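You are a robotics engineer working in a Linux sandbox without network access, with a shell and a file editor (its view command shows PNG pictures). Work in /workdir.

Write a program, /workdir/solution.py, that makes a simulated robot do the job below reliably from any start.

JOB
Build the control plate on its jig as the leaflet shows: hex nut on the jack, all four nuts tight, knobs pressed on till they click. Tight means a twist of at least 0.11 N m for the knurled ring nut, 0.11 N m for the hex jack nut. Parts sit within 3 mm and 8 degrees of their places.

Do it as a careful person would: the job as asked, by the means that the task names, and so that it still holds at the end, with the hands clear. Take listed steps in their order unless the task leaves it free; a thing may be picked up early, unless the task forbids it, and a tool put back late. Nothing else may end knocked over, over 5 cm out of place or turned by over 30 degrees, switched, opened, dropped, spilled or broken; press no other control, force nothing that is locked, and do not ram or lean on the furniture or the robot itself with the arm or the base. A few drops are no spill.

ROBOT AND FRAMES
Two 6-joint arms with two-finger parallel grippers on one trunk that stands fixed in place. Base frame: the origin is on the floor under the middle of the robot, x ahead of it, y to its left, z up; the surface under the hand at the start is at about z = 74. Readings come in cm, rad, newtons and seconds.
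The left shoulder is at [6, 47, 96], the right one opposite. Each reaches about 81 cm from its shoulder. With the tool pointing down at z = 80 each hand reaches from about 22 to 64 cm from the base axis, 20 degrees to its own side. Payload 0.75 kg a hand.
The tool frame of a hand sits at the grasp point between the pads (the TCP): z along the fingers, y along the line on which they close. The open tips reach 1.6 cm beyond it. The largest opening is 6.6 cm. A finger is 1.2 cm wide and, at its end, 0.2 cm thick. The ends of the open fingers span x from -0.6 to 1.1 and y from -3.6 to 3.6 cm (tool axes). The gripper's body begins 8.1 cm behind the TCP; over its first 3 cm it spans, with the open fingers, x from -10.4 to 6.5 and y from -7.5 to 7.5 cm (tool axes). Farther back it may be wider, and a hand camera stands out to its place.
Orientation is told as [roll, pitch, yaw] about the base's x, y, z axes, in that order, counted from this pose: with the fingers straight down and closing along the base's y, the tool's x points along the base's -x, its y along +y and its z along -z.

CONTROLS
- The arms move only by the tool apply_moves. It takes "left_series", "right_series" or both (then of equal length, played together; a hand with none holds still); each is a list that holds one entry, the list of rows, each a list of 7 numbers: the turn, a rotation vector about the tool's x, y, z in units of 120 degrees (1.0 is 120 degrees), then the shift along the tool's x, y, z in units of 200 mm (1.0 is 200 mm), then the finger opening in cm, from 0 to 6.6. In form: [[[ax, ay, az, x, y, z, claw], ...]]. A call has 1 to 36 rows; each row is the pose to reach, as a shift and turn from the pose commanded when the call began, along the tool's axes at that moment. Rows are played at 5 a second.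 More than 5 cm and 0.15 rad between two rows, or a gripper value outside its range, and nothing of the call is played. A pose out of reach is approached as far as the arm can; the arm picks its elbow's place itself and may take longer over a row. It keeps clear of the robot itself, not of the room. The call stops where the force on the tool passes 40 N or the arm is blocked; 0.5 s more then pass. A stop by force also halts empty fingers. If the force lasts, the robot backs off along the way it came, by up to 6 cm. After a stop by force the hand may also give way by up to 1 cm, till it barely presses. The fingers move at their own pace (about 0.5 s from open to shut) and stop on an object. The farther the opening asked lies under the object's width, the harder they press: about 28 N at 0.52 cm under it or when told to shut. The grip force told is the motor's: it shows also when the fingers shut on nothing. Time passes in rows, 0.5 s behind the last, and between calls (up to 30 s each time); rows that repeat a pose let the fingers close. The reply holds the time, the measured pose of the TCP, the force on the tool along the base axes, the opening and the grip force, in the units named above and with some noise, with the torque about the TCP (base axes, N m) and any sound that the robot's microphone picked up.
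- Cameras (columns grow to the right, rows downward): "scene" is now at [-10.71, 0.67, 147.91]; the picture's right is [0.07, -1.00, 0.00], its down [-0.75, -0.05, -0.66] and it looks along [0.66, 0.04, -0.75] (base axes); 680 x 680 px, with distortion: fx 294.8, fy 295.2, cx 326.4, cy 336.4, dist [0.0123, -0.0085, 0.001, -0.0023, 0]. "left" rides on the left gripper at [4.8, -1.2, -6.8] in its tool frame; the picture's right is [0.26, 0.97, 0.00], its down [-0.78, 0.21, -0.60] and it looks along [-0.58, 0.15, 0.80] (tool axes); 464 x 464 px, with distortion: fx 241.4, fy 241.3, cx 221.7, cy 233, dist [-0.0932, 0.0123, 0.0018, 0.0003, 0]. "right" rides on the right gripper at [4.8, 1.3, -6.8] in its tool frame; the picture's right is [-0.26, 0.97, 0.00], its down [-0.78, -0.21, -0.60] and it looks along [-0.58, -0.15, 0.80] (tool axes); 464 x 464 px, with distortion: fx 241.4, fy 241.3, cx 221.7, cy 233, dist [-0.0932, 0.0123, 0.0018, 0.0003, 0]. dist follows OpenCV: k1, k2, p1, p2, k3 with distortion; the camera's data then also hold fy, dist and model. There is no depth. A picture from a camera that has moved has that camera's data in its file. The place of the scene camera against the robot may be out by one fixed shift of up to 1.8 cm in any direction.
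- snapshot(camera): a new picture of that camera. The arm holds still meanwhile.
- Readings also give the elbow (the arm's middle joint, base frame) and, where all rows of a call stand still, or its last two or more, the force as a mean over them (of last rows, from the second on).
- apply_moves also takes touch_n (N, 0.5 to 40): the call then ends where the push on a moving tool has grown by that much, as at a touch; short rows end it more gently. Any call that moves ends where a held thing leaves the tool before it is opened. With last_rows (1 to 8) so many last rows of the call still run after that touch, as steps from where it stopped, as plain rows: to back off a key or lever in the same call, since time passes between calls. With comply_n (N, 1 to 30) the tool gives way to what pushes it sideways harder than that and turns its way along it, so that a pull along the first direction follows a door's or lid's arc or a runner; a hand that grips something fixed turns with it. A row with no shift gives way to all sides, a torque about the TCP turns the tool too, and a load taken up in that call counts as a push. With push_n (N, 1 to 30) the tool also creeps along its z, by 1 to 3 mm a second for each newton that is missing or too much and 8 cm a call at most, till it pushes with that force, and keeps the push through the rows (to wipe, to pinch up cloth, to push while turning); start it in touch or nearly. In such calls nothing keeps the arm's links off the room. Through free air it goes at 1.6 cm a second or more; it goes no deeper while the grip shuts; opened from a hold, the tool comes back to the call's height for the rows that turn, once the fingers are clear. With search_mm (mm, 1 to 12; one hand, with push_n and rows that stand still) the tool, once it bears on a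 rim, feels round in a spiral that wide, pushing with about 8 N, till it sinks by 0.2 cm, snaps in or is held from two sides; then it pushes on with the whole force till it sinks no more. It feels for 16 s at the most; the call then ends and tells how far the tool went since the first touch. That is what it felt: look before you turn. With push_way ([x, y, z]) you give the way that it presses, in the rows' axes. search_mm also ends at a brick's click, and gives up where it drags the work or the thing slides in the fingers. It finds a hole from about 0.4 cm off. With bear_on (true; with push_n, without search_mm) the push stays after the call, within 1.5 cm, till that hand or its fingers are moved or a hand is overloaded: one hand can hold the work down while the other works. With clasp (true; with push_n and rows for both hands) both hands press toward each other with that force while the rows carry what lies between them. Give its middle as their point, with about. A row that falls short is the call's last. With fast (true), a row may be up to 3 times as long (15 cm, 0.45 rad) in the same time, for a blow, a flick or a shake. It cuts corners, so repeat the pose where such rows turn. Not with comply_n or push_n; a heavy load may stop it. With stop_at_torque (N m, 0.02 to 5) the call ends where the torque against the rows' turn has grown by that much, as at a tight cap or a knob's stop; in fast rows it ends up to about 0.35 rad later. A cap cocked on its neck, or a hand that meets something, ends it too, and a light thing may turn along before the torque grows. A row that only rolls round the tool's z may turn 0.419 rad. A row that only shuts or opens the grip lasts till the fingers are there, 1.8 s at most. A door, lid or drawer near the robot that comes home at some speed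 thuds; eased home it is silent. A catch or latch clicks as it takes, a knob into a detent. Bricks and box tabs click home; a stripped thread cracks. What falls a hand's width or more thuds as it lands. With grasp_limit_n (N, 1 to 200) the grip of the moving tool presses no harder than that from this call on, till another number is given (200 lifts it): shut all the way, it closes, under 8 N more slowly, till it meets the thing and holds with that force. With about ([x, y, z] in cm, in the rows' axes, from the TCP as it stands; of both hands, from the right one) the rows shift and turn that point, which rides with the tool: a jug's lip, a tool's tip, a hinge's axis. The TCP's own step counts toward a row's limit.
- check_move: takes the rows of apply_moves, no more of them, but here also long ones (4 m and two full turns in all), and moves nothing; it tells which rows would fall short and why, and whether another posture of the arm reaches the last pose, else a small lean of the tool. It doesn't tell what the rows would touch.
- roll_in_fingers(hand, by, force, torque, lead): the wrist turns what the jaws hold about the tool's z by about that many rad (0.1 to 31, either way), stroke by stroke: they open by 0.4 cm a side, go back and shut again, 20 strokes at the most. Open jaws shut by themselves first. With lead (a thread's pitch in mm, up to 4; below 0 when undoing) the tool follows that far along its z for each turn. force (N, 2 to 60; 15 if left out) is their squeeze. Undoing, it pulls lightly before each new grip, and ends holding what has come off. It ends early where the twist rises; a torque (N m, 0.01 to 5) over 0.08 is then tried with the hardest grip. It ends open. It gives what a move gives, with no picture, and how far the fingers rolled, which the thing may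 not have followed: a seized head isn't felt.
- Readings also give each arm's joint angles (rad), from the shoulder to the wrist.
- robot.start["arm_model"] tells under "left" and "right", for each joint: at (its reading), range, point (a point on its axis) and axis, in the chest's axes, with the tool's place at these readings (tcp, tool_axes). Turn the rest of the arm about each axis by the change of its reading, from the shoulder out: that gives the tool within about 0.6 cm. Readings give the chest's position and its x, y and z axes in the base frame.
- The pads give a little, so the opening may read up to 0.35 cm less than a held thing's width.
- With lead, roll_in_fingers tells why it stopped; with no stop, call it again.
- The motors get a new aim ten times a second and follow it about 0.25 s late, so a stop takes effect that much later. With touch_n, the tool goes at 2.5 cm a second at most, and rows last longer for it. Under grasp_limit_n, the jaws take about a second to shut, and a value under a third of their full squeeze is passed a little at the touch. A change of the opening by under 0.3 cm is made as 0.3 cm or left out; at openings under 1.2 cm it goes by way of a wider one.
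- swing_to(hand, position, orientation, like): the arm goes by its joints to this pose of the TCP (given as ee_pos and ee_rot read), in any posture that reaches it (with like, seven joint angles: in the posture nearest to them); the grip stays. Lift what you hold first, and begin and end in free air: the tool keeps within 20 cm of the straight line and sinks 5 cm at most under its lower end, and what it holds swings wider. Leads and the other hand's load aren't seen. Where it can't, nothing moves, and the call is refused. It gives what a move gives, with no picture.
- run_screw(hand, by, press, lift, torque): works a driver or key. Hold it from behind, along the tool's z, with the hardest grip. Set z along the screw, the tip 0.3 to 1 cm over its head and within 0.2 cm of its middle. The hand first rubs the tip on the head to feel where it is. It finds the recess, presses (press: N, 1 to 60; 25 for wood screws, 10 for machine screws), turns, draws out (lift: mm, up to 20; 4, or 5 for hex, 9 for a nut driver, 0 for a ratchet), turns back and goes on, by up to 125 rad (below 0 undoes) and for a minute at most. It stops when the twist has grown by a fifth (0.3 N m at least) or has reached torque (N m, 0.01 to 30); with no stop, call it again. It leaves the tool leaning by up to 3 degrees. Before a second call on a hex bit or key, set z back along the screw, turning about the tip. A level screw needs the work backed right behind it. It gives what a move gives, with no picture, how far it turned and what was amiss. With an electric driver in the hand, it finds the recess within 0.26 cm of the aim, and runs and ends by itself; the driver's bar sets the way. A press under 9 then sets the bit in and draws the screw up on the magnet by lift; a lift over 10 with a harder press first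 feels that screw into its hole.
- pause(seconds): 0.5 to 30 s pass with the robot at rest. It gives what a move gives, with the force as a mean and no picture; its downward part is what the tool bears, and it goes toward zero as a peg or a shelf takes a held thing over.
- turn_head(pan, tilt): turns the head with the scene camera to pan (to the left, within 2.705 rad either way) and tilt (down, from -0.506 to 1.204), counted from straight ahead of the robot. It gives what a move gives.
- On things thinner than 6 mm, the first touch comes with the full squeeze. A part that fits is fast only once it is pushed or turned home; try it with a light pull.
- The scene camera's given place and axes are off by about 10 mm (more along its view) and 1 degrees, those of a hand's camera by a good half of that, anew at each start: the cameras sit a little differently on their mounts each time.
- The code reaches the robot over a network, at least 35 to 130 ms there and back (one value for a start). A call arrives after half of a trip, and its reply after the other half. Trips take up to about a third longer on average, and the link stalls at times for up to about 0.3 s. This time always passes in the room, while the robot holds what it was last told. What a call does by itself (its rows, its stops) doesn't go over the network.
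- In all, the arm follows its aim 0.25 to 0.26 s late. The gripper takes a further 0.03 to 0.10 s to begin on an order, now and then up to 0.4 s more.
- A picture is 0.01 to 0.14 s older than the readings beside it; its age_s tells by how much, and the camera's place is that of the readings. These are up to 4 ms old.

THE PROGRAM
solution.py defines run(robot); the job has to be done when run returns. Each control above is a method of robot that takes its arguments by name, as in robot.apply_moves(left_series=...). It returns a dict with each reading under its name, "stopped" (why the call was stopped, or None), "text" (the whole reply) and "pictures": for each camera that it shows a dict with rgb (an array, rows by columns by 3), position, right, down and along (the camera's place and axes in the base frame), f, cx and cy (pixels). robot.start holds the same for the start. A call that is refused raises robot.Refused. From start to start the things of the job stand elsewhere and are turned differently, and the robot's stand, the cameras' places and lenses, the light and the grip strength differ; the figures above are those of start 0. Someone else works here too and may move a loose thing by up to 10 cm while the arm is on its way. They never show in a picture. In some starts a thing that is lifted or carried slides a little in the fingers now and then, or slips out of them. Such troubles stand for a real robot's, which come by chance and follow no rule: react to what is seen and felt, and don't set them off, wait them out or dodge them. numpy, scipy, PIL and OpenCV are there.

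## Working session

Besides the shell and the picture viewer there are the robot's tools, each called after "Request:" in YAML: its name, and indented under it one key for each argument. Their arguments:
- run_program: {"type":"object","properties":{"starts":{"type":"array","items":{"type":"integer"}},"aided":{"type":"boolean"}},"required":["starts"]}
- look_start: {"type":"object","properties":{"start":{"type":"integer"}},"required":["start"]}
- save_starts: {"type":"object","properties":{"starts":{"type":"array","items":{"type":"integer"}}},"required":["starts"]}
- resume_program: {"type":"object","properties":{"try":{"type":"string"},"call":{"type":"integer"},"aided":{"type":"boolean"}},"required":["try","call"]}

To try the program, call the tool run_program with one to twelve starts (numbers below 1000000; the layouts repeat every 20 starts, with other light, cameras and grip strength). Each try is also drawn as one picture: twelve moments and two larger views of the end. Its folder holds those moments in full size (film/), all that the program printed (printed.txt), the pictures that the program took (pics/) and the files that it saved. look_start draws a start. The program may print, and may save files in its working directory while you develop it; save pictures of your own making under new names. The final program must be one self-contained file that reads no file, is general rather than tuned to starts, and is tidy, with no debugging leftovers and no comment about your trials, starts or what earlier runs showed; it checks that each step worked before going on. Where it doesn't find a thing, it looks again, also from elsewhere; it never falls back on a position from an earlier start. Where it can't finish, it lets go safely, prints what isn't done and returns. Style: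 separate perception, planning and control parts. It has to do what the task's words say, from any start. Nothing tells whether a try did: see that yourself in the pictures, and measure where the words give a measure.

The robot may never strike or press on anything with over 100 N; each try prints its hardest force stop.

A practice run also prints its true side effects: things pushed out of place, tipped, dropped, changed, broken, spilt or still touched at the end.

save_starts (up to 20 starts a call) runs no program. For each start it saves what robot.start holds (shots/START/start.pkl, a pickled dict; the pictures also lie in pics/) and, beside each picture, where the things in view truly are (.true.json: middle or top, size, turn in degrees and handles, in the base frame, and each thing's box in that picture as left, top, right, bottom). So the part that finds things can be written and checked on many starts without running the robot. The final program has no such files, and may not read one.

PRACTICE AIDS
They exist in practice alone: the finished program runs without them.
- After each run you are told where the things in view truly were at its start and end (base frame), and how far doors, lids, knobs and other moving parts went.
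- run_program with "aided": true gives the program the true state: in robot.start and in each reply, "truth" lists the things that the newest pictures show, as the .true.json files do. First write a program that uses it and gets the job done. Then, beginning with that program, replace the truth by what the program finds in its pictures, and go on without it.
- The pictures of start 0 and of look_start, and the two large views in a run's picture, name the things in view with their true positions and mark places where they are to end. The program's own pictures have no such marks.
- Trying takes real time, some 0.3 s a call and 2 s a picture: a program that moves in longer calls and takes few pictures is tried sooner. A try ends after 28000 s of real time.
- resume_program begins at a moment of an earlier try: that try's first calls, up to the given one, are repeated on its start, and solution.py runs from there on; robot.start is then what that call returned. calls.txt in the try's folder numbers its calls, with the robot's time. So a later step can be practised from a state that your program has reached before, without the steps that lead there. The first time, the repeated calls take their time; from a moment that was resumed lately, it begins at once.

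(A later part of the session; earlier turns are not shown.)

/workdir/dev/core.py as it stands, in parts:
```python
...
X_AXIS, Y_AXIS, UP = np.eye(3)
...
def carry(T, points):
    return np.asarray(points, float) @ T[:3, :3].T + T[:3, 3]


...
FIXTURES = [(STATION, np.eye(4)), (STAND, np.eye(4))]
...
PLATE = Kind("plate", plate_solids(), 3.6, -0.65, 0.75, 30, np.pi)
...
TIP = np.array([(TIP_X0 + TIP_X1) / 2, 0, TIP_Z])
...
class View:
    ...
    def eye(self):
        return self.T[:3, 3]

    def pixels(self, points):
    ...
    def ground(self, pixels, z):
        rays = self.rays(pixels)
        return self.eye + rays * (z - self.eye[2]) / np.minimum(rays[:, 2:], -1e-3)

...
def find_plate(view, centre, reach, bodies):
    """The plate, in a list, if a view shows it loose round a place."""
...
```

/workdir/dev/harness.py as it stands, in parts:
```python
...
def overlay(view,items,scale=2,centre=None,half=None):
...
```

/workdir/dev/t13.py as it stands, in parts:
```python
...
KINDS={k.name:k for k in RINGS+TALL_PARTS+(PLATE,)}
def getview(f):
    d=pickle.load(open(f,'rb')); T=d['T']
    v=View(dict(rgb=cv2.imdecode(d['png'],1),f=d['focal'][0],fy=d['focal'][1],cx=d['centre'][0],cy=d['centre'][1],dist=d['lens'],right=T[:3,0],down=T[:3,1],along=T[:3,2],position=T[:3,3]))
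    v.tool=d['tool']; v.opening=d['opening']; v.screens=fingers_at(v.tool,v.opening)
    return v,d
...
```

```bash
cd /workdir/dev; cat > t23.py <<'EOF'
from t13 import *
import core
def test(f,centre):
    v,d=getview(f)
    bodies=FIXTURES+[(KINDS[n].shape,T) for n,T in d['bodies']+d['loose'] if n!='plate']
    c=v.ground(v.pixels(carry(v.tool,TIP+UP*30))[None],0)[0]
    t=time.process_time(); print(f[-30:],v.eye.round(1))
    P=find_plate(v,np.array(centre),14,bodies); print('   ->',[(p.T[:3,3].round(2),round(p.score,2)) for p in P],round(time.process_time()-t,2))
    return v,P
fs=sorted(glob.glob('/workdir/runs/032_start120/v*_found.pkl'))
ims=[]
for f in fs[:8]+[f for f in fs if 186<int(f[-14:-10])<232]:
    v,P=test(f,(8,0,0))
    if len(ims)<12 and int(f[-14:-10])>186: ims.append(overlay(v,[(PLATE.shape,p.T,(0,255,0)) for p in P],1))
while len(ims)%4: ims.append(ims[0]*0)
cv2.imwrite('/tmp/m.png',np.vstack([np.hstack(ims[i:i+4]) for i in range(0,min(len(ims),8),4)]))
EOF
python3 t23.py 2>&1 | cut -c1-150
```

```text
s/032_start120/v0023_found.pkl [-13.2  24.2  27.5]
[0] plate 0.400 0.972 0.494 [11.325  0.351  1.749] [  0.114 -41.666  -0.017] 1.700
[0] plate 1.900 0.964 0.733 [12.037 -0.075  1.694] [-0.001 -1.135  0.235] 1.700
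[0] plate 4 0.874 0.732 [12.02  -0.063  1.709] [-0.025 -1.044  0.193] 1.700
   -> [(array([12.04, -0.08,  1.69]), np.float64(0.73))] 1.15
s/032_start120/v0025_found.pkl [ 4.7 24.9 27.2]
[0] plate 0.400 0.569 0.574 [11.767  4.898  2.553] [2.501 0.904 0.542] 2.479
[0] plate 1.900 0.523 0.506 [11.953  1.742  1.752] [ 1.148 -0.617 -0.432] 1.700
[0] plate 4 0.449 0.849 [11.962  0.044  1.764] [ 0.114 -0.463 -0.028] 1.700
   -> [(array([11.96,  0.04,  1.76]), np.float64(0.85))] 1.09
s/032_start120/v0027_found.pkl [ 7.9 10.1 27.4]
[0] plate 0.400 0.874 0.916 [11.998 -0.013  1.776] [ 0.092 -0.726 -0.054] 1.700
[0] plate 1.900 0.860 0.916 [11.998 -0.013  1.776] [ 0.096 -0.714 -0.053] 1.700
[0] plate 4 0.777 0.916 [11.998 -0.013  1.775] [ 0.091 -0.712 -0.056] 1.700
   -> [(array([ 1.20e+01, -1.00e-02,  1.77e+00]), np.float64(0.92))] 1.16
s/032_start120/v0029_found.pkl [-12.2   9.2  27.1]
[0] plate 0.400 0.630 0.273 [12.648 -5.181  1.362] [ -1.515 -32.108   5.013] 1.700
[0] plate 1.900 0.592 0.518 [12.01  -2.678  1.691] [ 0.644 -0.689  0.736] 1.700
[0] plate 4 0.919 0.626 [ 21.863 -13.539  -0.022] [-1.159  6.517 -2.353] -0.000
   -> [(array([ 2.186e+01, -1.354e+01, -2.000e-02]), np.float64(0.63))] 1.23
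s/032_start120/v0053_found.pkl [-12.1 -12.9  27.4]
[0] plate 0.400 0.771 0.620 [11.693  3.59   1.306] [ -0.597 -30.843  -0.019] 2.412
[0] plate 1.900 0.729 0.779 [12.044  0.069  1.659] [-0.393 -0.843 -0.362] 1.700
[0] plate 4 0.853 0.527 [22.4   10.427 -0.011] [ 0.127 -0.158 -0.468] -0.000
   -> [(array([12.04,  0.07,  1.66]), np.float64(0.78))] 1.21
s/032_start120/v0055_found.pkl [  1.7 -15.3  25.8]
[0] plate 0.400 0.883 0.796 [12.006  0.01   1.683] [0.115 0.012 0.032] 1.700
[0] plate 1.900 0.826 0.798 [12.007  0.01   1.682] [ 0.113 -0.002  0.029] 1.700
[0] plate 4 0.732 0.798 [12.007  0.01   1.682] [0.111 0.01  0.032] 1.700
   -> [(array([1.201e+01, 1.000e-02, 1.680e+00]), np.float64(0.8))] 1.23
s/032_start120/v0057_found.pkl [ -3.6 -20.4  16.2]
[0] plate 0.400 0.929 0.673 [11.826 -0.125  1.868] [-0.189 -1.864 -0.746] 1.700
[0] plate 1.900 0.965 0.722 [12.033  0.082  1.708] [ 0.269 -1.556  0.139] 1.700
[0] plate 4 0.790 0.455 [22.746  8.941 -0.041] [ 0.994 -0.842  0.592] -0.000
   -> [(array([12.03,  0.08,  1.71]), np.float64(0.72))] 1.27
s/032_start120/v0059_found.pkl [  4.3 -19.9  16.3]
[0] plate 0.400 0.332 0.163 [11.885 -5.894  1.71 ] [-1.856  0.048 -4.889] 1.700
[0] plate 1.900 0.278 0.221 [15.141 -0.912  1.17 ] [ -1.643  11.695 -27.342] 1.186
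[0] plate 4 0.633 0.540 [21.754 -8.419 -0.104] [-0.398 11.231 -1.281] -0.000
   -> [] 1.18
s/032_start120/v0187_found.pkl [-3.1  4.  17.5]
[0] plate 0.400 0.838 0.770 [4.673 0.269 0.479] [-0.051 15.015  0.5  ] 0.436
[0] plate 1.900 0.755 0.543 [4.488 0.322 0.917] [ 1.943 21.334  1.565] 0.497
[0] plate 4 0.901 0.579 [ 22.137 -13.574  -0.008] [-2.075  2.884 -3.873] -0.000
   -> [(array([4.67, 0.27, 0.48]), np.float64(0.77))] 1.16
s/032_start120/v0189_found.pkl [-2.6 -2.6 21.5]
[0] plate 0.400 0.901 0.772 [4.695 0.235 0.428] [ 0.156 14.656  0.361] 0.436
[0] plate 1.900 0.809 0.772 [4.692 0.237 0.436] [ 0.112 14.856  0.339] 0.436
[0] plate 4 0.664 0.271 [3.815 0.694 1.202] [-0.68  42.461  0.121] 1.230
   -> [(array([4.7 , 0.23, 0.43]), np.float64(0.77))] 1.2
s/032_start120/v0192_found.pkl [ 3.2  4.3 21.1]
[0] plate 0.400 0.892 0.853 [4.653 0.26  0.428] [-0.12  13.854  0.508] 0.465
[0] plate 1.900 0.820 0.851 [4.651 0.26  0.439] [-0.077 14.288  0.518] 0.465
[0] plate 4 0.662 0.850 [4.651 0.26  0.439] [-0.068 14.26   0.517] 0.465
   -> [(array([4.65, 0.26, 0.43]), np.float64(0.85))] 1.16
s/032_start120/v0194_found.pkl [-13.1  23.8  27.6]
[0] plate 0.400 0.580 0.750 [4.647 0.274 0.459] [ 0.563 14.857  0.947] 0.467
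[0] plate 1.900 0.519 0.385 [3.699 3.872 1.269] [-0.267 40.492  0.882] 1.307
[0] plate 4 0.827 0.503 [22.396  8.845  0.018] [-1.844 -0.891 -2.859] -0.000
   -> [(array([4.65, 0.27, 0.46]), np.float64(0.75))] 1.13
s/032_start120/v0196_found.pkl [ 4.4 24.9 27.1]
[0] plate 0.400 0.384 0.253 [4.557 8.598 0.466] [-0.308 15.71   1.895] 0.467
[0] plate 1.900 0.356 0.817 [4.709 0.23  0.466] [-0.04  14.285  0.449] 0.436
[0] plate 4 0.312 0.254 [4.56  8.604 0.468] [-0.341 15.542  1.844] 0.467
   -> [(array([4.71, 0.23, 0.47]), np.float64(0.82))] 1.12
s/032_start120/v0198_found.pkl [ 7.8 10.2 27.1]
[0] plate 0.400 0.958 0.874 [4.671 0.27  0.454] [ 0.045 14.325  0.513] 0.436
[0] plate 1.900 0.911 0.874 [4.671 0.27  0.455] [ 0.05  14.301  0.513] 0.436
[0] plate 4 0.818 0.874 [4.671 0.27  0.455] [ 0.056 14.311  0.515] 0.436
   -> [(array([4.67, 0.27, 0.45]), np.float64(0.87))] 1.18
s/032_start120/v0200_found.pkl [-12.    9.4  27.4]
[0] plate 0.400 0.757 0.754 [4.681 0.22  0.428] [ 0.099 14.747  0.468] 0.436
[0] plate 1.900 0.711 0.383 [3.705 0.507 1.332] [-0.097 40.258 -1.414] 1.394
[0] plate 4 0.912 0.626 [ 21.835 -13.453  -0.03 ] [-1.32   6.879 -2.455] -0.000
   -> [(array([4.68, 0.22, 0.43]), np.float64(0.75))] 1.18
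s/032_start120/v0202_found.pkl [-11.6  -6.1  26.9]
[0] plate 0.400 0.788 0.758 [4.683 0.291 0.409] [ 0.065 15.024  0.602] 0.436
[0] plate 1.900 0.735 0.496 [4.275 0.186 1.137] [-2.544 22.099 -2.466] 1.230
[0] plate 4 0.627 0.296 [3.604 0.647 1.494] [-0.803 40.002 -1.66 ] 1.394
   -> [(array([4.68, 0.29, 0.41]), np.float64(0.76))] 1.18
s/032_start120/v0204_found.pkl [ 2.8 -1.  25.4]
[0] plate 0.400 0.515 0.809 [4.66  0.257 0.452] [ 0.094 14.787  0.56 ] 0.463
[0] plate 1.900 0.486 0.808 [4.66  0.254 0.45 ] [ 0.119 14.794  0.571] 0.463
[0] plate 4 0.444 0.599 [ 21.973 -12.905   0.045] [-1.354 -3.804 -1.414] -0.000
   -> [(array([4.66, 0.26, 0.45]), np.float64(0.81))] 1.12
s/032_start120/v0206_found.pkl [-11.   17.9  21.5]
   -> [] 0.81
s/032_start120/v0208_found.pkl [ 8.6 19.6 21. ]
   -> [] 0.84
s/032_start120/v0210_found.pkl [10.   3.7 21.1]
[0] plate 0.400 0.436 0.222 [4.155 8.637 0.617] [ 0.629 13.907  5.217] 1.230
[0] plate 1.900 0.401 0.224 [ 4.532 10.537  0.474] [-0.619 15.775  1.134] 0.467
[0] plate 4 0.338 0.235 [ 4.441 12.846  0.515] [-0.263 16.447  1.758] 0.467
   -> [] 1.05
s/032_start120/v0212_found.pkl [-12.    2.7  21.1]
[0] plate 0.400 0.284 0.257 [4.747 2.974 0.475] [ 0.002 16.371 -0.054] 0.436
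[0] plate 1.900 0.250 0.256 [4.06  2.75  2.558] [-0.3    0.091  2.317] 1.394
[0] plate 4 0.374 0.384 [21.958 10.351  0.052] [-2.52   1.158 -9.731] -0.000
   -> [] 0.73
s/032_start120/v0214_found.pkl [-12.9 -12.6  21.3]
[0] plate 0.400 0.675 0.708 [4.744 0.278 0.408] [ 0.164 14.873  0.583] 0.436
[0] plate 1.900 0.602 0.386 [ 2.856 -0.502  1.736] [ 1.153 50.509 -2.594] 2.120
[0] plate 4 0.787 0.527 [22.497 -0.95  -0.027] [ 0.269 -0.4   -0.491] -0.000
   -> [(array([4.74, 0.28, 0.41]), np.float64(0.71))] 0.77
s/032_start120/v0216_found.pkl [ 4.9 -8.9 20.8]
[0] plate 0.400 0.760 0.860 [4.636 0.235 0.485] [-0.118 13.593  0.664] 0.467
[0] plate 1.900 0.693 0.542 [ 4.648 -0.656  0.483] [ 0.597 13.159  0.723] 0.467
[0] plate 4 0.578 0.482 [ 4.66  -1.579  0.49 ] [ 0.788 13.182  0.766] 0.467
   -> [(array([4.64, 0.23, 0.48]), np.float64(0.86))] 0.76
s/032_start120/v0219_found.pkl [-6.9 26.  21.5]
[0] plate 0.400 0.355 0.202 [4.199 9.388 1.234] [-0.718 28.18   2.787] 0.545
[0] plate 1.900 0.320 0.169 [3.684 9.254 1.324] [-2.884 36.253  7.972] 1.307
[0] plate 4 0.252 0.128 [ 4.253 10.358  0.378] [ 1.54  14.245  6.793] 0.545
   -> [] 0.77
s/032_start120/v0221_found.pkl [10.4 28.4 21.3]
[0] plate 0.400 0.965 0.784 [4.603 0.179 0.444] [-0.064 14.821  0.524] 0.467
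[0] plate 1.900 0.943 0.790 [4.621 0.255 0.505] [ 0.086 15.668  0.544] 0.467
[0] plate 4 0.819 0.789 [4.623 0.258 0.508] [ 0.083 15.332  0.535] 0.467
   -> [(array([4.62, 0.26, 0.51]), np.float64(0.79))] 1.09
s/032_start120/v0223_found.pkl [14.2 11.9 21.3]
[0] plate 0.400 0.962 0.881 [4.644 0.295 0.495] [ 0.005 16.656  0.504] 0.463
[0] plate 1.900 0.934 0.880 [4.654 0.301 0.517] [ 0.081 15.871  0.481] 0.436
[0] plate 4 0.817 0.881 [4.658 0.304 0.526] [ 0.136 16.054  0.469] 0.436
   -> [(array([4.64, 0.3 , 0.5 ]), np.float64(0.88))] 1.13
s/032_start120/v0225_found.pkl [-5.6  8.9 21.2]
[0] plate 0.400 0.694 0.449 [ 4.779 -3.866  0.461] [ 1.111 15.801  1.739] 0.460
[0] plate 1.900 0.614 0.280 [ 3.812 -3.033  1.281] [ 2.997 40.79   3.136] 1.394
[0] plate 4 0.483 0.258 [ 3.766 -3.055  1.362] [ 2.165 41.247  2.325] 1.390
   -> [] 1.1
s/032_start120/v0227_found.pkl [-5.2 -7.5 21.1]
   -> [] 0.78
s/032_start120/v0229_found.pkl [10.9 -2.3 20.8]
[0] plate 0.400 0.787 0.500 [ 4.678 -0.653  0.51 ] [ 0.223 15.249  0.488] 0.436
[0] plate 1.900 0.729 0.426 [ 4.719 -3.03   0.57 ] [-0.639 15.13   0.637] 0.436
[0] plate 4 0.624 0.409 [-21.817 -25.71   -0.017] [-1.865  1.461  2.444] -0.000
   -> [] 1.05
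```

View /tmp/m.png

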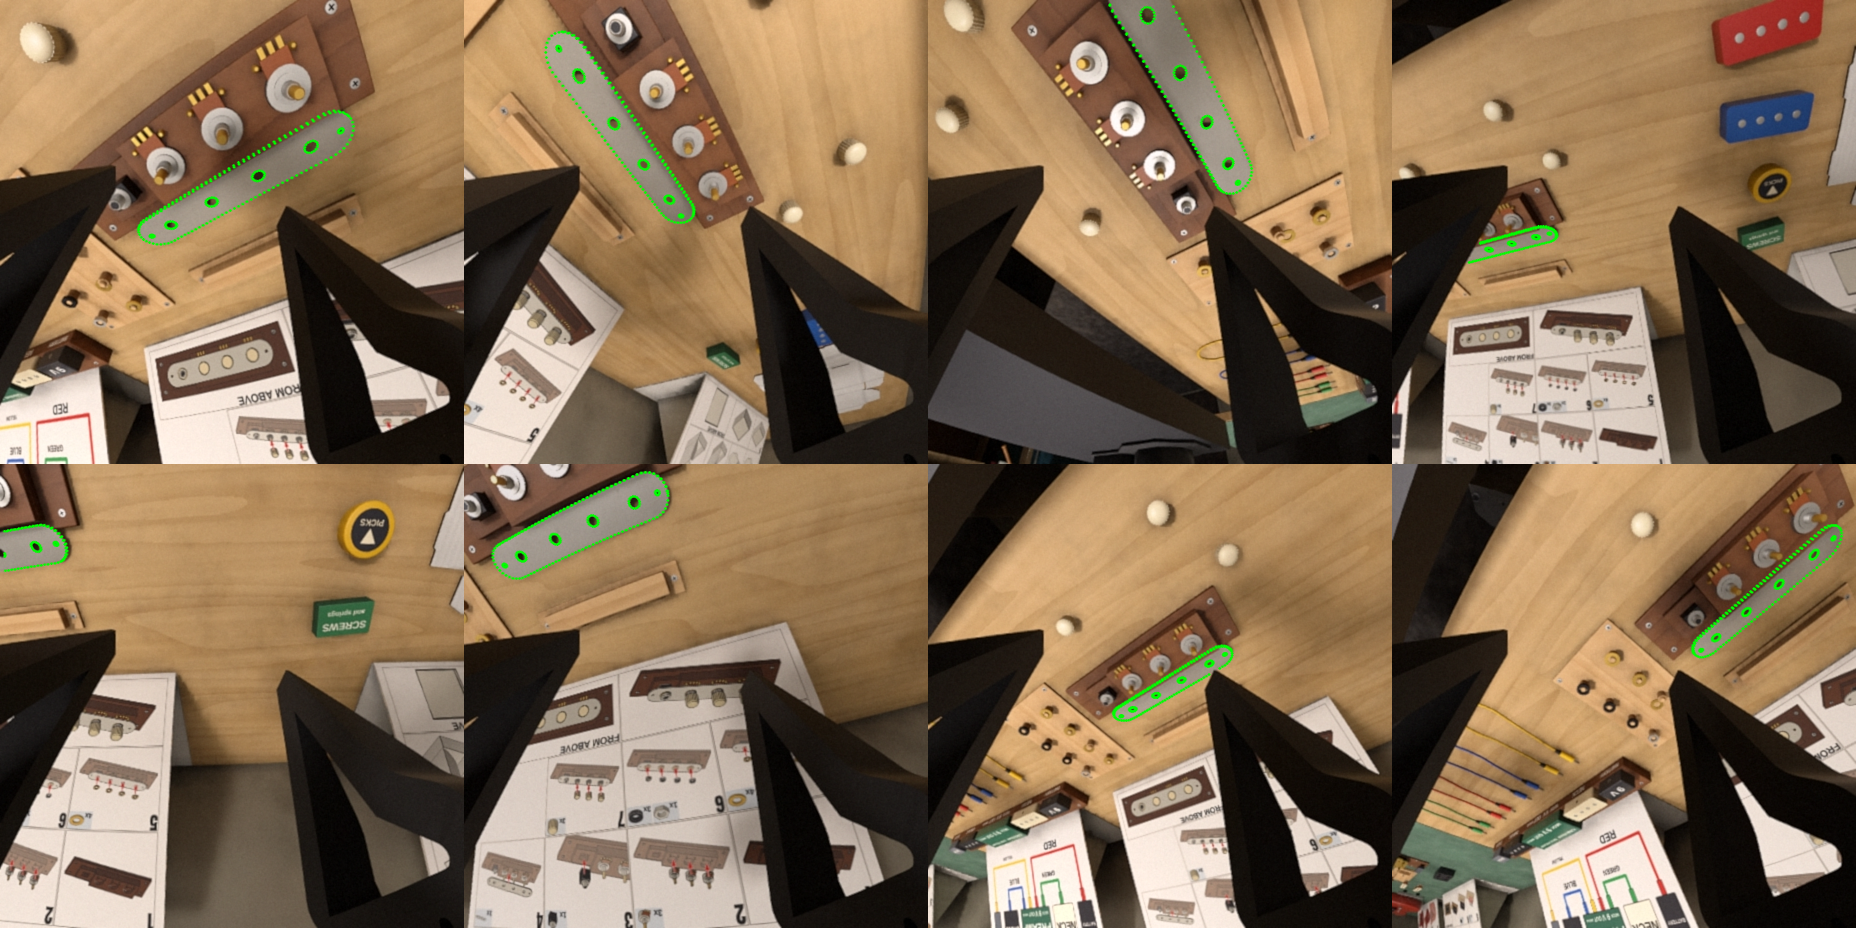

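```bash
cd /workdir; ls; wc -l src/*.py dev/*.py; cat dev/opts.py; cat solution.py; cat dev/main.py
```

```text
dev
old
pics
runs
shots
solution.py
src
start0
v
    17 src/0_dev.py
   186 src/1_geometry.py
   185 src/2_models.py
   163 src/3_view.py
   307 src/4_find.py
   377 src/5_arm.py
   132 src/6_see.py
   225 src/7_plan.py
   586 src/8_job.py
    58 dev/ba.py
    39 dev/ba0.py
    50 dev/base.py
  2178 dev/core.py
    17 dev/data.py
    14 dev/ds.py
    22 dev/e1.py
    35 dev/e10.py
    41 dev/e11.py
    38 dev/e12.py
    26 dev/e13.py
    24 dev/e14.py
    23 dev/e15.py
    57 dev/e16.py
    65 dev/e17.py
    19 dev/e18.py
    35 dev/e19.py
    22 dev/e2.py
    18 dev/e20.py
    38 dev/e3.py
    21 dev/e4.py
    41 dev/e5.py
    24 dev/e6.py
    33 dev/e7.py
    24 dev/e8.py
    76 dev/e9.py
     5 dev/ed.py
    53 dev/geo.py
    49 dev/harness.py
    53 dev/main.py
    16 dev/mont.py
     6 dev/opts.py
    17 dev/plot.py
    17 dev/t1.py
    14 dev/t10.py
    20 dev/t11.py
    32 dev/t12.py
    26 dev/t13.py
    19 dev/t14.py
    18 dev/t2.py
    16 dev/t20.py
    36 dev/t21.py
    25 dev/t22.py
    16 dev/t23.py
    29 dev/t3.py
    32 dev/t4.py
    34 dev/t5.py
    40 dev/t6.py
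    18 dev/t7.py
    16 dev/t8.py
     8 dev/t9.py
    12 dev/tr.py
   153 dev/vis.py
    11 dev/vw.py
    78 dev/x.py
  6085 total
from harness import *
def stop(s,task,step,job): return False
def before(s,job):
    import x,main
    x.exp(s,job); raise main.Enough()
def after(s,job): pass
import sys; sys.path.insert(0,'/workdir/dev')
from main import run
from harness import *
import traceback,json,sys
cv2.setNumThreads(1)
def shown(view,parts,tag,crop=True):
    items=[(p.kind.shape,p.T,(0,255,0)) for p in parts]
    if crop and parts[0].kind is not PLATE: im=overlay(view,items,3,parts[0].middle,70 if parts[0].kind in RINGS else 90); im=cv2.resize(im,(420,420),interpolation=cv2.INTER_AREA)
    else: im=overlay(view,items,1)
    cv2.putText(im,f'{core.CALLS[0]} {tag}',(4,30),0,.55,(0,255,255),2); cv2.imwrite(f'o{core.CALLS[0]:04d}_{tag}.jpg',im,[1,88])
    B=JOB[0].bench
    d=dict(T=view.T,tool=view.tool,opening=view.opening,parts=[(p.kind.name,p.T) for p in parts],bodies=[(p.kind.name,p.T) for p in B.built.values()],loose=[(p.kind.name,p.T) for p in B.loose],focal=view.focal,centre=view.centre,lens=view.lens,png=cv2.imencode('.png',view.rgb)[1])
    pickle.dump(d,open(f'v{core.CALLS[0]:04d}_{tag}.pkl','wb'))
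KINDS={k.name:k for k in RINGS+TALL_PARTS+(PLATE,)}
ALL=[s for st in STAGES for s in st]
def kind_of(n): return KINDS[n]
def step_of(i): return ALL[i]
core.Kind.__reduce__=lambda s:(kind_of,(s.name,))
core.Step.__reduce__=lambda s:(step_of,(ALL.index(s),))
JOB=[None]; TR=[None]; STOP=[None]; T0=time.time()
class Enough(Exception): pass
def check(job,task,step):
    for a in job.hands.arms: a.reply={k:v for k,v in a.reply.items() if k!='pictures'}
    pickle.dump((core.CALLS[0],job),open(f'ck{core.CALLS[0]:04d}.pkl','wb')); note('TASK',task,step.kind.name,step.y,'t',TIME[0],'cpu',round(time.process_time()),'real',round(time.time()-T0))
    if STOP[0] and STOP[0](task,step): raise Enough()
TIME=[0]
_take=Arm.take
def take(s,reply):
    _take(s,reply); TIME[0]=reply.get('time_s')
    if TR[0] and hasattr(s,'order'):
        names=[];f=sys._getframe(1)
        while f and len(names)<4: names.append(f.f_code.co_name); f=f.f_back
        pickle.dump(dict(n=core.CALLS[0],side=s.side,who=names,q=s.q,order=s.order.copy(),tip=s.tip,force=s.force,moment=s.moment,opening=s.opening,used=s.play_used.copy(),lag=s.lag.copy(),t=TIME[0],stopped=reply.get('stopped')),TR[0]); TR[0].flush()
Arm.take=take
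def start(robot,path=None):
    robot=begin(robot); core.SHOWN[0]=shown; core.CHECKS[0]=check; TR[0]=open('trace.pkl','wb')
    if path:
        job=load(path); job.robot=job.hands.robot=robot
        for a in job.hands.arms: a.robot=robot
    else: job=Job(robot)
    JOB[0]=job
    return job
def run(robot):
    path=None; s=os.getcwd().split('start')[-1]
    if robot.start['time_s']>0: path=json.load(open('/workdir/dev/resume.json'))[s]
    job=start(robot,path)
    import opts
    STOP[0]=lambda task,step: opts.stop(int(s),task,step,job)
    try:
        if not path: job.set_up()
        opts.before(int(s),job)
        job.build(); job.hands.park(); note('DONE'); print('DONE',core.CALLS[0],'calls'); opts.after(int(s),job)
    except Enough: note('ENOUGH'); opts.after(int(s),job)
    except Exception as e:
        note('FAILED',traceback.format_exc()); print('FAILED',repr(e))
```

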